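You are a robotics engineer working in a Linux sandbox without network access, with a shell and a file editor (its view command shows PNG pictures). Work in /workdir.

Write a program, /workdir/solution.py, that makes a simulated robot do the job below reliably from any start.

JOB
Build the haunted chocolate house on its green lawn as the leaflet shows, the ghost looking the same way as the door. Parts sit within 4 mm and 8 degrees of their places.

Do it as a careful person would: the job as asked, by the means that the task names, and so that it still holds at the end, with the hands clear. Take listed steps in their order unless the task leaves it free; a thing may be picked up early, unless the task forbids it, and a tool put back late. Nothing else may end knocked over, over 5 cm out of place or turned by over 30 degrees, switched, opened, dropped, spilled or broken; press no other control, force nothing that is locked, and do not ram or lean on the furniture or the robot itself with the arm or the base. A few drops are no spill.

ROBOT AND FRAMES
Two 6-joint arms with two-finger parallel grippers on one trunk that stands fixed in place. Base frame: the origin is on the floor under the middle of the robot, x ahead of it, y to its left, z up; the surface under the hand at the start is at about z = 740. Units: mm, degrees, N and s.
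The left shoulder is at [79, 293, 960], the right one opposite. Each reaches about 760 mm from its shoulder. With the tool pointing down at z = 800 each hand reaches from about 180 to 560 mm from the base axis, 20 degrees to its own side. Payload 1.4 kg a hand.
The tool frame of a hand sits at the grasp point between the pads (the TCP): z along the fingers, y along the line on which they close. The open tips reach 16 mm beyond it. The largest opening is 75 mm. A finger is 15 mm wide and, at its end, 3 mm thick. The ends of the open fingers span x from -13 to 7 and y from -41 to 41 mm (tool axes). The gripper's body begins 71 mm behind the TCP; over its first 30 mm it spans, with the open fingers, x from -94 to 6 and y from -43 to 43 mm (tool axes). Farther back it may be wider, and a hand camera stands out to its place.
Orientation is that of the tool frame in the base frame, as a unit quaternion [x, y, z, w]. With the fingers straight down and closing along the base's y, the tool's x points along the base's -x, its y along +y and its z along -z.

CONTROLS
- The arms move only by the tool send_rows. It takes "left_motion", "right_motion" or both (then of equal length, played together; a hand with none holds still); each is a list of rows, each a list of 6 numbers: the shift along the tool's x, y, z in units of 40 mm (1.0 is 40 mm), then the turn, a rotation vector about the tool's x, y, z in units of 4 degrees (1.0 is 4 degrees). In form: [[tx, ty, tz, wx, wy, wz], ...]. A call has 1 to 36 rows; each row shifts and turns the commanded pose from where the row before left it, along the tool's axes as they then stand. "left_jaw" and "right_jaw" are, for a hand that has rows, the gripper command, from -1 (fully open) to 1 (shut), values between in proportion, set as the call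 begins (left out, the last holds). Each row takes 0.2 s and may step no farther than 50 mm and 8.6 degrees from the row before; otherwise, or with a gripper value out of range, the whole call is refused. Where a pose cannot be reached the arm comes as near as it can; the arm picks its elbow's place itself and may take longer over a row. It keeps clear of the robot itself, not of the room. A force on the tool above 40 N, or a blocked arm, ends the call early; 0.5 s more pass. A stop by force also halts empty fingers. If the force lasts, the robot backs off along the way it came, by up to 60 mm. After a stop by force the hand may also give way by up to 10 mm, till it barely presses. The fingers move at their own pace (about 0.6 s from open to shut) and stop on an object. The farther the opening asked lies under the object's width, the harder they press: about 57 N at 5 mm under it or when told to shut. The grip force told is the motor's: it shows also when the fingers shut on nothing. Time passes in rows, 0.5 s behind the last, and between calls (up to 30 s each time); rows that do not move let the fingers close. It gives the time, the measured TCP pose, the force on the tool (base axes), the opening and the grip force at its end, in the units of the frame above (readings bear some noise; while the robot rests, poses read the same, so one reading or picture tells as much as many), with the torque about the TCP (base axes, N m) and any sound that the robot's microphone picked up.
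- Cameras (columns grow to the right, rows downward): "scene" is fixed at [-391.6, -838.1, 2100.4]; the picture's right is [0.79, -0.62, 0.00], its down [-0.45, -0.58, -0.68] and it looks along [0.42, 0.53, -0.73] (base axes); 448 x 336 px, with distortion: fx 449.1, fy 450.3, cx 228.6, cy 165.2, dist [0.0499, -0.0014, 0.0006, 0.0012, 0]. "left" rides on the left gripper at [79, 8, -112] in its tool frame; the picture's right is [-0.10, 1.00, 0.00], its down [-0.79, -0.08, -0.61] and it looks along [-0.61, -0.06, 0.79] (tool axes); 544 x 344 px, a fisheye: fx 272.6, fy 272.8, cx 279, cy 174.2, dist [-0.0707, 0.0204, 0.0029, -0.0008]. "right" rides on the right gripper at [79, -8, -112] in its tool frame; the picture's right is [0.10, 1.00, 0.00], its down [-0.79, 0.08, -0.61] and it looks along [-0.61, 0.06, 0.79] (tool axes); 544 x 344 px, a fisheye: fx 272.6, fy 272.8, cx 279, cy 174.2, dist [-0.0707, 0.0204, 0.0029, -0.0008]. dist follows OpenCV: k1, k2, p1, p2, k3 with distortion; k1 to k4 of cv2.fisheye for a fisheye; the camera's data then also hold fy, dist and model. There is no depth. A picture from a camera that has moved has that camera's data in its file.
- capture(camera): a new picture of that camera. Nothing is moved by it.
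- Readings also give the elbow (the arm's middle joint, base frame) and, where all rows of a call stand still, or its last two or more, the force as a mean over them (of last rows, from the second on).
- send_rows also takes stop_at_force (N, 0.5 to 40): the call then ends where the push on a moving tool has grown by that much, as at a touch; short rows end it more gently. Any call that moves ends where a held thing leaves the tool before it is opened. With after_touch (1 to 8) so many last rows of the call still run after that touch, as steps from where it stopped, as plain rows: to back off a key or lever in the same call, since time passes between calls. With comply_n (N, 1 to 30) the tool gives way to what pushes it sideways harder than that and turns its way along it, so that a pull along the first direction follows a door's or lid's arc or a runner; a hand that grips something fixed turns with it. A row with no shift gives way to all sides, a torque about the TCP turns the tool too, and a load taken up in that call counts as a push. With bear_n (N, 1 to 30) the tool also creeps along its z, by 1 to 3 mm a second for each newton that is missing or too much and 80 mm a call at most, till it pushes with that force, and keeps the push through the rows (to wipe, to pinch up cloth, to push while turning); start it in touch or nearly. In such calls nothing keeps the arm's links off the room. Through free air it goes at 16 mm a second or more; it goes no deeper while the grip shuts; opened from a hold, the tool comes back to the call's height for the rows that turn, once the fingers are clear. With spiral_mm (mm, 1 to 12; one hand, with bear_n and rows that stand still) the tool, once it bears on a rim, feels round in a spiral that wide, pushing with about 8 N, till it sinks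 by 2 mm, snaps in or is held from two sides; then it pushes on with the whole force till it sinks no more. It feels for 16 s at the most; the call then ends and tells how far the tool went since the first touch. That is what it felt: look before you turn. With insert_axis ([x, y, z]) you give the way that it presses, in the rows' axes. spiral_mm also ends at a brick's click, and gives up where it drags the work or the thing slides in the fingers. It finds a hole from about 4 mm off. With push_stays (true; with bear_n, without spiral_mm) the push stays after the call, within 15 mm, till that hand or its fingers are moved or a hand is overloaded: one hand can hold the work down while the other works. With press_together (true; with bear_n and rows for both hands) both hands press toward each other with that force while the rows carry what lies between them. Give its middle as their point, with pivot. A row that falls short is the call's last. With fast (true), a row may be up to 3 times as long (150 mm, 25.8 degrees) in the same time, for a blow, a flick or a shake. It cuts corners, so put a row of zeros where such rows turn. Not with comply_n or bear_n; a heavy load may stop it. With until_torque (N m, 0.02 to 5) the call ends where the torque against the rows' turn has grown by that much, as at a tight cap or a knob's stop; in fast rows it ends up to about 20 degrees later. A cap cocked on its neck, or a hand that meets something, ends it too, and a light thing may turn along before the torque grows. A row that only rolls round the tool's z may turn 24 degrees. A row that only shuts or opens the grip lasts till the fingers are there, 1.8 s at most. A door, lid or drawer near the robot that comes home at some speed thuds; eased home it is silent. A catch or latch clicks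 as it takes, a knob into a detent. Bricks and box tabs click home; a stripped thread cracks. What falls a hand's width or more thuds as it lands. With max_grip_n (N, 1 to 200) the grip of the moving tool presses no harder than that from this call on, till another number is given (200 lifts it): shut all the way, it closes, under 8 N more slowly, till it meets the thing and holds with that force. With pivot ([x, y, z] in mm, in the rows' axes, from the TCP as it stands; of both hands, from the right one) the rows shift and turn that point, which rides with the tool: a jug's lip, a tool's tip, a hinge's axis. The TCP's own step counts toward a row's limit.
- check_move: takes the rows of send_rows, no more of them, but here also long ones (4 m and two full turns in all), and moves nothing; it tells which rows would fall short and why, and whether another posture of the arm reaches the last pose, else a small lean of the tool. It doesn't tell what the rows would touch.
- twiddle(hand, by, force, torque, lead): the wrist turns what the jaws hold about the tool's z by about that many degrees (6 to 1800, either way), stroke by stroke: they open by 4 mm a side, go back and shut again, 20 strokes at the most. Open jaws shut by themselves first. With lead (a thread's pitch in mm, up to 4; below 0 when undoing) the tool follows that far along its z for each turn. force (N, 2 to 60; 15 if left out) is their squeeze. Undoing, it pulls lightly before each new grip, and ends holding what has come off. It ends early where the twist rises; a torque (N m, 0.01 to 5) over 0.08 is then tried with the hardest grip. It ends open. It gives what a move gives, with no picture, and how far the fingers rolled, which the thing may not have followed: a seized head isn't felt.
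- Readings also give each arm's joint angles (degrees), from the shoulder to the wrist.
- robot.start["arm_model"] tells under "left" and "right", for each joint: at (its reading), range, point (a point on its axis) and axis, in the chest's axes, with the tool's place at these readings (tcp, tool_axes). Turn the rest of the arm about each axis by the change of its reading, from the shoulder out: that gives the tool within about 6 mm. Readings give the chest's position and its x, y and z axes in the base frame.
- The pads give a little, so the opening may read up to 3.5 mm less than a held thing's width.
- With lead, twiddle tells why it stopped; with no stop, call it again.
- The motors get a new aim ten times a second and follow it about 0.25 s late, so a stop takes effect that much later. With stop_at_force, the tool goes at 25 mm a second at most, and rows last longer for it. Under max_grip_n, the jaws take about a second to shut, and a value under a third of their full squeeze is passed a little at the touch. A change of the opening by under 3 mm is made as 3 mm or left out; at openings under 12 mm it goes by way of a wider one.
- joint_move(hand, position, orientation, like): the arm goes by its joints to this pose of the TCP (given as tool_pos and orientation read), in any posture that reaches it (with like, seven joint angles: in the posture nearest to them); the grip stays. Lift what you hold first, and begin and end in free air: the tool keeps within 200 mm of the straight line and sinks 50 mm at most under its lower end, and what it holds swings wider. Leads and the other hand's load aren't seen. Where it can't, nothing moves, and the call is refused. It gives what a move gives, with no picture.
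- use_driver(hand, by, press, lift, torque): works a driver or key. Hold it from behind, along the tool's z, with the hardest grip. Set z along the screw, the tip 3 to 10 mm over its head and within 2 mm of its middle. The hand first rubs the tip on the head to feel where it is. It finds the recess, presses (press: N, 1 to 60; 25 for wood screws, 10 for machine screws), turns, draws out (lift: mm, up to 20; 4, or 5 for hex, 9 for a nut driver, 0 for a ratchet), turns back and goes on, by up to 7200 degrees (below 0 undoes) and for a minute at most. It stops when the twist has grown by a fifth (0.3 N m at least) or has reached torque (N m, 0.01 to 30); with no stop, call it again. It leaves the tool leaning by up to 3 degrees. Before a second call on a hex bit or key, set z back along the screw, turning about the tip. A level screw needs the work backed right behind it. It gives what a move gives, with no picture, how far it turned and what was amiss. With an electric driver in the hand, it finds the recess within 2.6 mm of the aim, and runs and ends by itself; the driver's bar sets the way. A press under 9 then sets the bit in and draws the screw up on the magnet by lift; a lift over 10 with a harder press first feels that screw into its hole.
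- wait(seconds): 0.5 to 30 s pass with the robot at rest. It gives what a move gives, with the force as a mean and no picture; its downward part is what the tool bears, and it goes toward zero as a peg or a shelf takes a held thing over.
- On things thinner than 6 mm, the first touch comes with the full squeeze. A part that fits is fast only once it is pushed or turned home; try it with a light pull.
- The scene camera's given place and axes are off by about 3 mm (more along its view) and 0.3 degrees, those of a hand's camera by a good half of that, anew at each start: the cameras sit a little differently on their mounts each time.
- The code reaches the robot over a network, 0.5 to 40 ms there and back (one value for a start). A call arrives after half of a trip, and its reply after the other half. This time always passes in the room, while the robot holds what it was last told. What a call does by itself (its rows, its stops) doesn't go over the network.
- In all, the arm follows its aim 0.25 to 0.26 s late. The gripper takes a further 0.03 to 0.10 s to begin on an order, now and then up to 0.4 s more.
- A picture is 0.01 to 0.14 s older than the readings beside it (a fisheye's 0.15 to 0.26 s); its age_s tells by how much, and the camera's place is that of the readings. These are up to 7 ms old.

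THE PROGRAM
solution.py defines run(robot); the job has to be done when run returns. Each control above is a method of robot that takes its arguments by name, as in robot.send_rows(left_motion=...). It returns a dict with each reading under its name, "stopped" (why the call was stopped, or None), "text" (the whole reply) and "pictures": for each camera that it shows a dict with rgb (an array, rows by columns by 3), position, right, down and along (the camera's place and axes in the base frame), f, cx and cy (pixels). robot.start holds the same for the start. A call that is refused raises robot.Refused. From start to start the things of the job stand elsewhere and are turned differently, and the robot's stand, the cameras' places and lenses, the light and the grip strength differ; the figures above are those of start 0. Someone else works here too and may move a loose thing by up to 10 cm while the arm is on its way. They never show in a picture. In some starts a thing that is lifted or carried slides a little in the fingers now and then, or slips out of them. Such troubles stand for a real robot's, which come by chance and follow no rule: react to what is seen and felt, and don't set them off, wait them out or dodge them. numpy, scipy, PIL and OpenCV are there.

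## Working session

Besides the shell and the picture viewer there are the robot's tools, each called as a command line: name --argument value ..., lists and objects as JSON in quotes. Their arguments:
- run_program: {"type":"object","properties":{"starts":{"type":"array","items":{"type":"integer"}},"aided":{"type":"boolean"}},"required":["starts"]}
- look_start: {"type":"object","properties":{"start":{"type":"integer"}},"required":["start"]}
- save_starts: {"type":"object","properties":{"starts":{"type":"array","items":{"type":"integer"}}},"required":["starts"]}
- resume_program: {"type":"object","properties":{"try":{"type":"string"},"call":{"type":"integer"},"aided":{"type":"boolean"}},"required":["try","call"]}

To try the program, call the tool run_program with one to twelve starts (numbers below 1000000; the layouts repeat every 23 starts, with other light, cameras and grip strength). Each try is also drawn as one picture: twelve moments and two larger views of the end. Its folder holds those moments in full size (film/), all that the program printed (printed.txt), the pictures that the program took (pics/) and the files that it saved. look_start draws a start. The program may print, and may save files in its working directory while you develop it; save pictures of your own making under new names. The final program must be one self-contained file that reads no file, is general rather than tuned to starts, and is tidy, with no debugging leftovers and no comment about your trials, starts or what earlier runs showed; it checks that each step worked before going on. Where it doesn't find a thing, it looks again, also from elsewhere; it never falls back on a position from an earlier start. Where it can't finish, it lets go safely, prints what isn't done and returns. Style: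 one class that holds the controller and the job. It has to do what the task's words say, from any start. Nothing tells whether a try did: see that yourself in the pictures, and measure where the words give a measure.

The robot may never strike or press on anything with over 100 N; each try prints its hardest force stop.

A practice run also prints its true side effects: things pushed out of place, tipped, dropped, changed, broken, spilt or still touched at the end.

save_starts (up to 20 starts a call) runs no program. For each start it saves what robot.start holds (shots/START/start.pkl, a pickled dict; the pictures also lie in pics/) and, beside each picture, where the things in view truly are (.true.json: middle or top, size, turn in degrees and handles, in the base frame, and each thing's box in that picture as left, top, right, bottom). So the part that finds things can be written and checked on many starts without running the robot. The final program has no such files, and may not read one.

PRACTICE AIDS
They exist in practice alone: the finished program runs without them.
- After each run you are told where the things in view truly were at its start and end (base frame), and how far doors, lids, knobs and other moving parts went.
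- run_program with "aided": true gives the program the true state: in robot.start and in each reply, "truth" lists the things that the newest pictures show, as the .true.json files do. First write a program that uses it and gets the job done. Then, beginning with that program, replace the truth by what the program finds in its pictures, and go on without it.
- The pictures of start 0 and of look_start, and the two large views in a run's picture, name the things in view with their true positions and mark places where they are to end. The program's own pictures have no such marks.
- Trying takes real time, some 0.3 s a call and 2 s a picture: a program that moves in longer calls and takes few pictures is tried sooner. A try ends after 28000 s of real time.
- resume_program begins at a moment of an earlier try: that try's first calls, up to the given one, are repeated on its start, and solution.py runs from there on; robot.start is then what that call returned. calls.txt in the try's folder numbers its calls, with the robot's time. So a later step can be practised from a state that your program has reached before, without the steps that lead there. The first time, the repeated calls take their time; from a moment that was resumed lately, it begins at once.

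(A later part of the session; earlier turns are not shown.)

```bash
cd /workdir && wc -l src/*.py && cat build.sh && cat src/p1.py
```

```text
   232 src/dev.py
   494 src/p1.py
   702 src/p2.py
   549 src/p3.py
   635 src/p4.py
  2612 total
#!/bin/bash
# ./build.sh [dev]
cd /workdir; cat src/p1.py src/p2.py src/p3.py src/p4.py > solution.py
if [ -n "$1" ]; then cat src/dev.py >> solution.py; fi
if [ -n "$2" ]; then cat $2 >> solution.py; fi
"""Builds the haunted chocolate house on its lawn.

The hand cameras match outlines of the parts' models to their pictures. One Kalman filter
keeps the places of all things together with the errors of both arms, so that a held part
and its hole are known relative to each other. Units: mm, degrees, N.
"""
import functools
import itertools
from types import SimpleNamespace as Record

import cv2
import numpy as np
from scipy import ndimage
from scipy.interpolate import BPoly
from scipy.spatial import ConvexHull
from scipy.spatial.transform import Rotation

# ---------------------------------------------------------------- poses

X, Y, Z = range(3)
TABLE, OPEN = 740.0, 75.0
DOWN = np.diag([-1.0, 1.0, -1.0, 1.0])


def turn(axis, degrees):
    angle = np.radians(degrees)
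    pose = np.tile(np.eye(4), np.shape(angle) + (1, 1))
    i, j = (axis + 1) % 3, (axis + 2) % 3
    pose[..., i, i] = pose[..., j, j] = np.cos(angle)
    pose[..., j, i] = np.sin(angle)
    pose[..., i, j] = -np.sin(angle)
    return pose


def shift(x=0.0, y=0.0, z=0.0):
    pose = np.eye(4)
    pose[:3, 3] = x, y, z
    return pose


def as_pose(step):
    """The pose made by a shift and a rotation vector (six numbers)."""
    pose = shift(*step[:3])
    pose[:3, :3] = Rotation.from_rotvec(step[3:], degrees=True).as_matrix()
    return pose


def as_step(pose):
    return np.r_[pose[:3, 3], Rotation.from_matrix(pose[:3, :3]).as_rotvec(degrees=True)]


def between(start, end):
    """The end pose in the start pose's frame."""
    return np.linalg.inv(start) @ end


def apply(pose, points):
    return points @ np.swapaxes(pose[..., :3, :3], -1, -2) + pose[..., None, :3, 3]


def adjoint(pose):
    """Carries a small step from a pose's own frame into the frame that it is given in."""
    matrix = np.zeros((6, 6))
    matrix[:3, :3] = matrix[3:, 3:] = pose[:3, :3]
    matrix[:3, 3:] = np.radians(np.cross(pose[:3, 3], pose[:3, :3].T).T)
    return matrix


def length(vectors):
    return np.linalg.norm(vectors, axis=-1)


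def unit(vectors):
    return vectors / (length(vectors)[..., None] + 1e-12)


# ---------------------------------------------------------------- arms

SIDE = {'left': 1.0, 'right': -1.0}
OTHER = {'left': 'right', 'right': 'left'}
LOWER = np.array([-148.0, -88.0, 24.0, -88.0, 2.0, -118.0])
UPPER = np.array([173.0, 118.0, 175.0, 88.0, 178.0, 118.0])
JOINT_AXES = (Z, Y, Y, Y, X, Z)
UPPER_ARM, FOREARM, WRIST, STRETCH = 264.0, (245.0, 60.0), 74.0, 514.5
WRIST_TO_TOOL = shift(-44.0, 0.0, -166.3) @ DOWN
CAMERA_PLACE = np.array([79.0, 7.7, -112.4])


def joint_signs(hand):
    return np.array([-SIDE[hand], 1, 1, 1, SIDE[hand], SIDE[hand]])


def arm_frames(hand, joints):
    """The frames of the six joints and of the tool."""
    angles = (np.asarray(joints) - [0, 0, 90, 90, 90, 0]) * joint_signs(hand)
    links = (shift(60, 300 * SIDE[hand], 960), shift(20), shift(z=UPPER_ARM),
             shift(FOREARM[0], 0, FOREARM[1]), shift(z=-WRIST), np.eye(4))
    frames = [np.eye(4)]
    for k, (link, axis) in enumerate(zip(links, JOINT_AXES)):
        frames.append(frames[-1] @ link @ turn(axis, angles[..., k]))
    return frames[1:] + [frames[-1] @ WRIST_TO_TOOL]


def arm_joints(hand, tool):
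    """The joint angles for tool poses, elbow up; beyond reach the arm is straight."""
    side = SIDE[hand]
    wrist = tool @ np.linalg.inv(WRIST_TO_TOOL)
    x, y, z = np.moveaxis(wrist[..., :3, 3] - [60, 300 * side, 960], -1, 0)
    heading = np.degrees(np.arctan2(y, x))
    local = turn(Z, -heading) @ wrist
    swing = np.degrees(np.arcsin(np.clip(-local[..., 1, 2], -1, 1)))
    pitch = np.arctan2(local[..., 0, 2], local[..., 2, 2])
    roll = np.degrees(np.arctan2(local[..., 1, 0], local[..., 1, 1]))
    out, up = np.hypot(x, y) - 20 + WRIST * np.sin(pitch), z + WRIST * np.cos(pitch)
    a, b, c = UPPER_ARM, np.hypot(*FOREARM), np.hypot(out, up)
    shoulder = np.degrees(np.arctan2(out, up) - np.arccos(np.clip((a * a + c * c - b * b) / (2 * a * c), -1, 1)))
    elbow = np.degrees(np.arccos(np.clip((c * c - a * a - b * b) / (2 * a * b), -1, 1)) + np.arctan2(*FOREARM[::-1]))
    return np.stack([-side * heading, shoulder, elbow, np.degrees(pitch) - shoulder - elbow + 180,
                     90 + side * swing, side * roll], -1)


def joint_room(joints):
    """Degrees left to the nearest joint limit, or millimetres to the arm's full stretch; negative beyond reach.

    A stretched arm bends its wrist less far, and the wrist has to stay in front of the shoulder's upright axis.
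    """
    upper, fore, hand = np.moveaxis(np.radians(np.cumsum(joints[..., 1:4], -1)), -1, 0)
    out = UPPER_ARM * np.sin(upper) + FOREARM[0] * np.sin(fore) - FOREARM[1] * np.cos(fore)
    up = UPPER_ARM * np.cos(upper) + FOREARM[0] * np.cos(fore) + FOREARM[1] * np.sin(fore)
    return np.min([np.minimum(joints - LOWER, UPPER - joints).min(-1), STRETCH - np.hypot(out, up),
                   74 + 0.21 * joints[..., 2] - joints[..., 3], (out + WRIST * np.sin(hand) - 20) / 4], 0)


# ---------------------------------------------------------------- pictures

# A shade is a brightness, red over green and blue over green, as logarithms less the table's.
# Each colour runs from its shade in the dark to its shade in the light, with a spread about that line.
COLOURS = {
    'table': ((-0.70, 0.04, -0.03), (0.08, -0.01, 0.01), (0.12, 0.025, 0.04)),
    'wood': ((-1.05, 0.14, -0.15), (-0.15, 0.05, 0.04), (0.15, 0.03, 0.06)),
    'green': ((-1.25, -0.70, -0.20), (-0.40, -0.60, 0.02), (0.17, 0.075, 0.06)),
    'moss': ((-1.90, -0.65, -0.25), (-1.20, -0.72, -0.20), (0.25, 0.14, 0.14)),
    'hole': ((-1.65, -0.62, -0.16), (-0.55, -0.16, 0.27), (0.42, 0.10, 0.09)),
    'grey': ((-1.40, 0.05, -0.04), (-0.10, -0.21, 0.33), (0.36, 0.045, 0.055)),
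    'brown': ((-1.90, 0.30, -0.25), (-0.70, 0.06, 0.20), (0.22, 0.07, 0.13)),
    'yellow': ((-1.60, 0.18, -1.00), (-0.55, 0.06, -1.05), (0.20, 0.06, 0.24)),
    'orange': ((-1.30, 0.56, -1.05), (-0.18, 0.36, -0.22), (0.18, 0.05, 0.15)),
    'purple': ((-0.92, 0.23, 0.88), (-0.22, 0.02, 0.70), (0.20, 0.06, 0.16)),
    'cream': ((-0.55, -0.01, 0.03), (0.32, -0.14, 0.23), (0.14, 0.025, 0.035)),
    'paper': ((-0.15, -0.15, 0.27), (0.35, -0.17, 0.30), (0.12, 0.025, 0.035)),
    'black': ((-1.70, -0.08, 0.18), (-0.85, -0.16, 0.31), (0.20, 0.045, 0.08)),
}
COLOUR = {name: index for index, name in enumerate(COLOURS)}
DARK, LIGHT, BLUR = np.array(list(COLOURS.values()), np.float32).transpose(1, 0, 2)
COLOUR_VOLUME = BLUR.prod(1) * (1 + length((LIGHT - DARK) / BLUR) / 2.5)
TO_SHADES = np.array([[1 / 3, 1, 0], [1 / 3, -1, -1], [1 / 3, 0, 1]], np.float32)
# What the lawn's green light, or the hand's shadow, may add to a shade.
TINTS = np.array([(0, 0, 0), (0, -0.22, -0.03), (0, -0.44, -0.06), (-0.55, 0, 0)], np.float32)
CONTRAST = np.array([0.25, 0.07, 0.10], np.float32)


def shades(rgb):
    return np.log(rgb + 6.0) @ TO_SHADES


def likeness(shade, colour):
    """From 1 for a colour's own shades down to 0 far from them."""
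    offset, run = (shade - DARK[colour]) / BLUR[colour], (LIGHT[colour] - DARK[colour]) / BLUR[colour]
    share = (np.einsum('...k,...k', offset, run) / (run * run).sum(-1)).clip(0, 1)
    offset = offset - share[..., None] * run
    return 1 / (1 + np.einsum('...k,...k', offset, offset) / 12)


def bend(lens, angle):
    k, square = lens['dist'], angle * angle
    return 1 + square * (k[0] + square * (k[1] + square * (k[2] + square * k[3])))


def to_pixels(lens, points):
    radius = np.hypot(points[..., 0], points[..., 1]) + 1e-9
    angle = np.minimum(np.arctan2(radius, points[..., 2]), 1.6)
    scale = (angle * bend(lens, angle) / radius)[..., None]
    return points[..., :2] * scale * (lens['f'], lens['fy']) + (lens['cx'], lens['cy'])


def to_rays(lens, pixels):
    flat = (pixels - (lens['cx'], lens['cy'])) / (lens['f'], lens['fy'])
    angle = radius = length(flat)
    for _ in range(4):
        angle = radius / bend(lens, angle)
    return np.concatenate([unit(flat) * np.sin(angle)[..., None], np.cos(angle)[..., None]], -1)


def sample(image, pixels):
    """An image's values at a table of pixels."""
    return np.concatenate([cv2.remap(image, rows, None, cv2.INTER_LINEAR, borderMode=cv2.BORDER_REPLICATE)
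                           for rows in np.array_split(pixels.astype(np.float32), len(pixels) // 30000 + 1)])


# ---------------------------------------------------------------- models of the things

def box(xs, ys, zs):
    return np.array(list(itertools.product(xs, ys, zs)), float)


def plate(outline, front=-4.0, back=4.0, x=0.0):
    """An upright plate from the right half of its outline (x, z)."""
    return np.array([(x + side * u, y, z) for u, z in outline for side in (-1, 1) for y in (front, back)], float)


def lathe(profile, x=0.0, y=0.0, sides=20):
    """A round body from its profile (radius, z)."""
    angles = np.arange(sides) * 2 * np.pi / sides
    grow = 1 + (np.pi / sides) ** 2 / 3
    return np.array([(x + r * grow * np.cos(a), y + r * grow * np.sin(a), z) for r, z in profile for a in angles])


def arc(radius, z, angles=(0, 22.5, 45, 67.5, 90), height=None):
    return [(radius * np.cos(a), z + (height or radius) * np.sin(a)) for a in np.radians(angles)]


def model(*bodies, marks=()):
    """Joins convex bodies and flat marks on them, each given as (corners, colour)."""
    planes, firsts, edges, faces, owners = [], [], [], [], []
    pieces = list(bodies) + list(marks)
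    for index, (corners, _) in enumerate(pieces):
        hull = ConvexHull(corners)
        own, face = np.unique(np.round(hull.equations, 5), axis=0, return_inverse=True)
        face = face.ravel() + len(planes)
        firsts.append(len(planes))
        planes.extend(own)
        for i, k in itertools.product(range(len(face)), range(3)):
            if face[i] < face[hull.neighbors[i, k]]:
                edges.append(corners[np.delete(hull.simplices[i], k)])
                faces.append((face[i], face[hull.neighbors[i, k]]))
                owners.append(index)
    corners = np.vstack([corners for corners, _ in bodies])
    middle = (corners.min(0) + corners.max(0)) / 2
    planes, edges, faces = np.array(planes), np.array(edges), np.array(faces)
    across = length(np.abs(edges[:, 1] - edges[:, 0]) - [0, 8, 0]) < 0.01
    centred = np.c_[planes[:, :3], planes @ np.r_[middle, 1]].astype(np.float32)
    return Record(walls=np.split(centred, firsts[1:])[:len(bodies)], half=(corners.max(0) - middle).astype(np.float32),
                  planes=planes, firsts=firsts, edges=edges, faces=faces, owners=np.array(owners),
                  sharp=across & (planes[faces, :3].prod(1).sum(1) < 0.85), thin=np.ptp(corners, axis=0).argmin(),
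                  colours=np.array([COLOUR[colour] for _, colour in pieces]), bodies=len(bodies), pieces=pieces,
                  corners=corners, middle=middle, radius=length(corners - middle).max())


def slot(x, y, size_x, size_y, top):
    return box((x - size_x / 2, x + size_x / 2), (y - size_y / 2, y + size_y / 2), (top - 0.1, top + 0.02)), 'hole'


def socket(x, y, radius):
    return lathe([(radius, 15.9), (radius, 16.02)], x, y), 'hole'


def window(x, sill, top):
    return plate([(9.2, sill)] + arc(9.2, top - 9), -4.9, 4.9, x), 'yellow'


def gripper_bodies(gap, grow=0.0):
    """The gripper's body and its fingers in the tool frame, the two tips last, grown on their outer sides."""
    sections = ((-68, -95, 10, 24), (-49, -95, 9, 19), (-38, -62, 9, 14), (-15, -36, 8, 6), (16 + grow, -8, 7, 3))
    bodies = [box((-95, 6 + 4 * grow), (-43 - grow, 43 + grow), (-106, -70 + 3 * grow))]
    for pair, side in itertools.product(zip(sections, sections[1:]), (-1, 1)):
        bodies.append(np.vstack([box((back, front + grow), side * (gap / 2 + np.array([0, thick + grow])), [z])
                                 for z, back, front, thick in pair]))
    return bodies


def dark(bodies):
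    return model(*[(body, 'black') for body in bodies])


@functools.lru_cache(maxsize=None)
def gripper(gap):
    return dark(gripper_bodies(gap, 2.0))


def tab(half_width, colour='brown'):
    return plate([(half_width, 0), (half_width, 10)]), colour


def peg(radius, colour, height=10.0):
    return lathe([(radius, 0), (radius, height)]), colour


def roof_slope(side):
    outline = [(0, 58.7), (0, 65.5), (68, 3.7), (64.6, 0)]
    return np.array([(side * x, y, z) for x, z in outline for y in (-56, 56)], float), 'purple'


def at_tower_windows(points):
    return np.abs(points[:, 2:] - (51, 91)).min(1) < 10


GABLE = (plate([(55, 9.5), (55, 68), (0, 118)]), 'brown'), tab(40)
MODELS = {
    'lawn': model(
        (box((-140, 140), (-100, 100), (0, 6)), 'grey'), (box((-125, 125), (-85, 85), (6, 15.98)), 'moss'),
        marks=[(box((-125, 125), (-85, 85), (15.9, 16)), 'green'),
               slot(-25, 63, 81, 9, 16), slot(-25, -19, 81, 9, 16), slot(-76, 22, 9, 53, 16), slot(26, 22, 9, 53, 16),
               slot(-96, -60, 27, 9, 16), slot(-54, -60, 27, 9, 16),
               socket(88, -48, 14.5), socket(28, -56, 11.5), socket(80, 32, 20.5)]),
    'block': model((box((-65, 65), (-115, 115), (0, 18)), 'wood')),
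    'leaflet': model((np.vstack([plate([(210, 0)], -96.5, -94), plate([(210, 265)], 94, 96.5)]), 'paper')),
    'side wall': model((plate([(36, 9.5), (36, 64)]), 'brown'), tab(26),
                       marks=[window(-16, 25, 52), window(16, 25, 52)]),
    'moon gable': model(*GABLE, marks=[(plate(arc(20, 64, range(-90, 91, 18)), -4.6, 4.6), 'cream')]),
    'door gable': model(*GABLE, marks=[window(-35.5, 31, 56), window(35.5, 31, 56), window(0, 69, 92),
                                       (plate([(14.8, 10.6)] + arc(14.8, 40.8), -5.5, 5.5), 'orange')]),
    'tombstone': model((plate([(15, 9.5)] + arc(15, 29)), 'grey'), tab(13, 'grey')),
    'roof': model(roof_slope(-1), roof_slope(1), (box((-9.6, 9.6), (-9.6, 9.6), (59, 91.8)), 'brown')),
    'tower': model((lathe([(19.9, 0), (19.9, 118)]), 'brown')),
    'spire': model((lathe([(22.8, 9), (22.8, 19), (1.6, 64.5)]), 'purple'), peg(13.5, 'purple', 9)),
    'ghost': model((lathe([(16.8, 9.5), (15, 20)]), 'cream'),
                   (lathe([(15, 20)] + arc(13.6, 43, height=15)), 'cream'), peg(14, 'cream')),
    'pumpkin': model((lathe([(12.5, 10), (17.4, 14), (19.6, 20), (19.6, 26), (16.6, 33.8), (9.5, 38.5)]), 'orange'),
                     peg(10.8, 'orange'), (lathe([(2.9, 38), (2.7, 45.6)], sides=8), 'green')),
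    'fingertips': dark([tip - [0.7, 0, 1.5] for tip in gripper_bodies(OPEN)[-2:]]),
}


@functools.lru_cache(maxsize=None)
def surface(kind, count=200):
    """Points spread over a thing's surface, densely on the pumpkin's stem, with their outward normals and colours."""
    shape, hulls = MODELS[kind], [ConvexHull(corners) for corners, _ in MODELS[kind].pieces[:MODELS[kind].bodies]]
    triangles = np.vstack([hull.points[hull.simplices] for hull in hulls])
    colours = np.repeat(shape.colours[:shape.bodies], [len(hull.simplices) for hull in hulls])
    areas = length(np.cross(triangles[:, 1] - triangles[:, 0], triangles[:, 2] - triangles[:, 0]))
    areas = np.cumsum(areas * np.where(colours == COLOUR['green'], 8, 1))
    chosen = np.searchsorted(areas, (np.arange(count) + 0.5) / count * areas[-1])
    points = (np.random.default_rng(0).dirichlet((1, 1, 1), count)[..., None] * triangles[chosen]).sum(1)
    normals = np.vstack([hull.equations[:, :3] for hull in hulls])[chosen]
    covers = np.maximum.reduceat((points + 0.3 * normals) @ shape.planes[:, :3].T + shape.planes[:, 3], shape.firsts, 1) < 0
    colours = np.where(covers.any(1), shape.colours[covers.argmax(1)], colours[chosen])
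    colours[(kind == 'tower') & at_tower_windows(points)] = COLOUR['yellow']
    bare = ~covers[:, :shape.bodies].any(1)
    return points[bare].astype(np.float32), normals[bare].astype(np.float32), colours[bare]


def first_hits(shape, pose, rays):
    """How far rays from the origin run till they meet a model at a pose, and the piece that they meet."""
    depth, piece = np.full(len(rays), np.inf), np.zeros(len(rays), int)
    middle = apply(pose, shape.middle)[0]
    near = np.flatnonzero(length(middle - np.maximum(rays @ middle, 0)[:, None] * rays) < shape.radius + 1)
    if len(near):
        normals = shape.planes[:, :3] @ pose[:3, :3].T
        rate = rays[near] @ normals.T + 1e-12
        reach = (normals @ pose[:3, 3] - shape.planes[:, 3]) / rate
        enter = np.maximum.reduceat(np.where(rate < 0, reach, 0.0), shape.firsts, axis=1)
        leave = np.minimum.reduceat(np.where(rate > 0, reach, np.inf), shape.firsts, axis=1)
        enter[enter >= leave] = np.inf
        depth[near], piece[near] = enter.min(1), enter.argmin(1)
    return depth, piece


def contour(shape, pose, lens, spacing=4.0):
    """Points on the outlines of a model's pieces and on a plate's corners, with their pixels and outward normals."""
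    eye = np.linalg.inv(pose)[:, 3]
    sight = unit(eye[:3] - shape.edges.mean(1))
    slant = (shape.planes[shape.faces, :3] * sight[:, None]).sum(-1)
    crease = shape.sharp & (slant > 0.08).all(1)
    glancing = ((np.abs(shape.planes[shape.faces, Y]) > 0.999) & (slant > 0.01) & (slant < 0.14)).any(1)
    glancing |= (shape.owners >= shape.bodies) & (np.abs(sight[:, shape.thin]) < 0.25)
    shown = np.flatnonzero(((slant.prod(1) < 0) | crease) & ~glancing)
    ends = to_pixels(lens, apply(pose, shape.edges[shown]))
    counts = np.minimum(length(ends[:, 1] - ends[:, 0]) / spacing * np.where(shape.sharp[shown], 2, 1), 60)
    counts = np.diff(np.floor(np.r_[0.5, 0.5 + np.cumsum(counts)])).astype(int)
    edge = np.repeat(shown, counts)
    share = (np.arange(len(edge)) - np.repeat(np.cumsum(counts) - counts, counts) + 0.5) / np.repeat(counts, counts)
    share = np.where(shape.sharp[edge], 0.12 + 0.76 * share, share)
    along = shape.edges[edge, 1] - shape.edges[edge, 0]
    points = shape.edges[edge, 0] + share[:, None] * along
    outward = unit(shape.planes[shape.faces[edge], :3].sum(1))
    pixels, ahead, outside = to_pixels(lens, apply(pose, np.stack([points, points + 0.05 * unit(along),
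                                                                   points + 0.05 * outward])))
    normals = unit(ahead - pixels)[:, ::-1] * [1, -1]
    normals *= np.where(((outside - pixels) * normals).sum(1) < 0, -1, 1)[:, None]
    return points, pixels, normals, shape.owners[edge], crease[edge]


def pixel_rates(lens, pose, points):
    """How the points' pixels move with a small step of their frame: points by 2 by 6."""
    moved = np.stack([pose @ as_pose(step) for step in 0.02 * np.eye(6)])
    return (to_pixels(lens, apply(moved, points)) - to_pixels(lens, apply(pose, points))).transpose(1, 2, 0) / 0.02


def find_edges(view, pixels, normals, inner, outer, reach):
    """Searches along the normals for the step from the inner to the outer colour (-1: any other).

    Returns how far out it lies and how well it shows, from 0 to 1.
    """
    offsets = np.arange(-reach - 2, reach + 2.1, 0.5)
    line = pixels[:, None] + offsets[:, None] * normals[:, None]
    across = (normals[:, ::-1] * [1, -1])[:, None]
    rgb = sum(sample(view.rgb, line + side * across) for side in (-1, 0, 1)) / 3
    shade = shades(rgb) - view.table
    inside, outside = shade[:, :-8], shade[:, 8:]
    step = (shade[:, 2:-6] - shade[:, 6:-2]) / CONTRAST
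    fits_inside, fits_outside = (np.max([likeness(side - tint, colour[:, None]) for tint in TINTS], 0)
                                 for side, colour in ((inside, inner), (outside, outer)))
    fits_outside = np.where(outer[:, None] >= 0, fits_outside ** 2, 1 - 0.8 * likeness(outside, inner[:, None]) ** 3)
    strength = np.maximum((step * unit((inside - outside) / CONTRAST)).sum(-1), 0)
    peak = np.zeros(strength.shape, bool)
    peak[:, 1:-1] = (strength[:, 1:-1] >= strength[:, :-2]) & (strength[:, 1:-1] > strength[:, 2:])
    quality = peak * fits_inside ** 2 * fits_outside * strength ** 2 / (strength ** 2 + 1.0)
    best = (quality * np.exp(-0.4 * (offsets[4:-4] / reach) ** 2)).argmax(1)
    rows = np.arange(len(best))
    window = rgb[rows[:, None], best[:, None] + np.arange(9)]
    direction = (step[rows, best] / CONTRAST) @ TO_SHADES.T / (window.mean(1) + 6)
    slope = np.maximum(-np.diff((window * direction[:, None]).sum(-1)), 0) ** 2 + 1e-12
    return offsets[best + 4] + slope @ np.arange(-1.75, 2, 0.5) / slope.sum(1), quality[rows, best]


# ---------------------------------------------------------------- clearances

def skin(corners, spacing):
    """Points all over a convex body, on its edges first."""
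    shape = dark([corners])
    points = [np.linspace(a, b, int(2 * length(b - a) / spacing) + 2) for a, b in shape.edges]
    for a, b, c in corners[ConvexHull(corners).simplices]:
        count = int(2 * max(length(b - a), length(c - a)) / spacing) + 1
        points.append(a + np.array([(i, j) for i in range(count) for j in range(count - i)]) @ [b - a, c - a] / count)
    points = np.vstack(points)
    return np.vstack([corners, points[np.unique(points // spacing, axis=0, return_index=True)[1]]])


def hand_balls():
    """Balls that cover the shut hand: middle, radius, and which way each goes as the fingers open."""
    balls = [(-44, 0, z, 30, 0) for z in (-120, -150, -180)] + [(x, 0, -126, 12, 0) for x in (0, 20, 40, 60)]
    balls += [(*corner, 11, 0) for corner in box((77, 93), (-13, 13), (-130, -115))]
    for index, body in enumerate(gripper_bodies(0.0)):
        side = np.sign(body[:, 1].mean()) if index else 0
        balls += [(*point, 0, side) for point in skin(body, 7 if body[:, 2].max() > 0 else 12)]
    return np.array(balls)


HAND = hand_balls()
HAND_BACK = HAND[HAND[:, 3] > 0]
SKINS = {kind: np.vstack([skin(corners, 10) for corners, _ in shape.pieces[:shape.bodies]])
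         for kind, shape in MODELS.items() if kind != 'leaflet'}
# The robot's slab, its mast and the feet of its arms.
ROBOT_TRUNK = dark([box((-80, 165), (-440, 440), (795, 868)), box((-80, -12), (-35, 35), (868, 1400)),
                    *(lathe([(52, 868), (52, 1020)], 60, y, 8) for y in (-300, 300))])
LEAFLET_SPACE = dark([np.vstack([plate([(250, 0)], -100, 130), plate([(250, 270)], 92, 130)])])
UNSEEN_SPACE = dark([box((150, 900), (-700, 800), (TABLE, 875))])
# From the table's near edge: the drop before it, and the back corners, which hold other people's things.
DROP = dark([box((-400, 0), (-700, 800), (TABLE - 200, TABLE + 200))])
BACK_CORNERS = dark([box((495, 800), (-800, -385), (TABLE, 835)), box((500, 800), (560, 900), (TABLE, 905))])
# The upper arm, the forearm, the wrist and the back of the hand, by the numbers of their frames.
LINKS = {1: dark([box((-50, 50), (-55, 55), (-40, 300))]), 2: dark([box((-45, 290), (-50, 50), (-45, 105))]),
         3: dark([box((-45, 80), (-45, 45), (-120, 40))]),
         6: dark([box((-78, -10), (-34, 34), (-215, -100)), box((-10, 105), (-26, 26), (-145, -105))])}
GRIPPER_BODY = dark(gripper_bodies(0.0)[:1])
UNSEEN_LEAFLET = dark([box((640, 1000), (-700, 800), (TABLE, 1010))])
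WORK_AREA = (150, 800), (-470, 640)
FAR, NO_LOAD = 70.0, np.zeros((0, 3))


def distances(obstacles, points):
    """How far points lie from the nearest obstacle (a model with its pose), up to FAR."""
    columns = np.ascontiguousarray(points.reshape(-1, 3).T, np.float32)
    nearest = np.full(columns.shape[1], FAR, np.float32)
    low, high = columns.min(1), columns.max(1)
    for shape, pose in obstacles:
        middle = apply(pose, shape.middle)[0]
        if length(middle - middle.clip(low, high)) < shape.radius + FAR:
            local = pose[:3, :3].T.astype(np.float32) @ (columns - middle[:, None].astype(np.float32))
            near = np.flatnonzero((np.abs(local) < shape.half[:, None] + FAR).all(0))
            local = local[:, near]
            for planes in shape.walls:
                nearest[near] = np.minimum(nearest[near], (planes[:, :3] @ local + planes[:, 3:]).max(0))
    return nearest.reshape(points.shape[:-1])


def grown(obstacles, margin):
    """Obstacles that count as so much larger on all sides."""
    return [(Record(**dict(vars(shape), walls=[planes - np.float32([0, 0, 0, margin]) for planes in shape.walls])), pose)
            for shape, pose in obstacles]


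def hand_room(tools, gap, obstacles, load=NO_LOAD, floor=True):
    """The room that the table and the obstacles leave about a hand and its load at each of these poses."""
    points = apply(tools, np.vstack([HAND[:, :3] + HAND[:, 4:] * [0, gap / 2, 0], load]))
    room = np.minimum(distances(obstacles, points), points[..., 2] - TABLE * floor)
    return (room - np.r_[HAND[:, 3], np.zeros(len(load))]).min(-1)


def rim(shape):
    """Points about 15 mm apart round a model's foot."""
    x, y, _ = shape.corners.max(0)
    corners = np.array([(x, y, 0), (-x, y, 0), (-x, -y, 0), (x, -y, 0), (x, y, 0)])
    return np.vstack([np.linspace(a, b, int(length(b - a) / 15) + 2)[1:] for a, b in zip(corners, corners[1:])])
```

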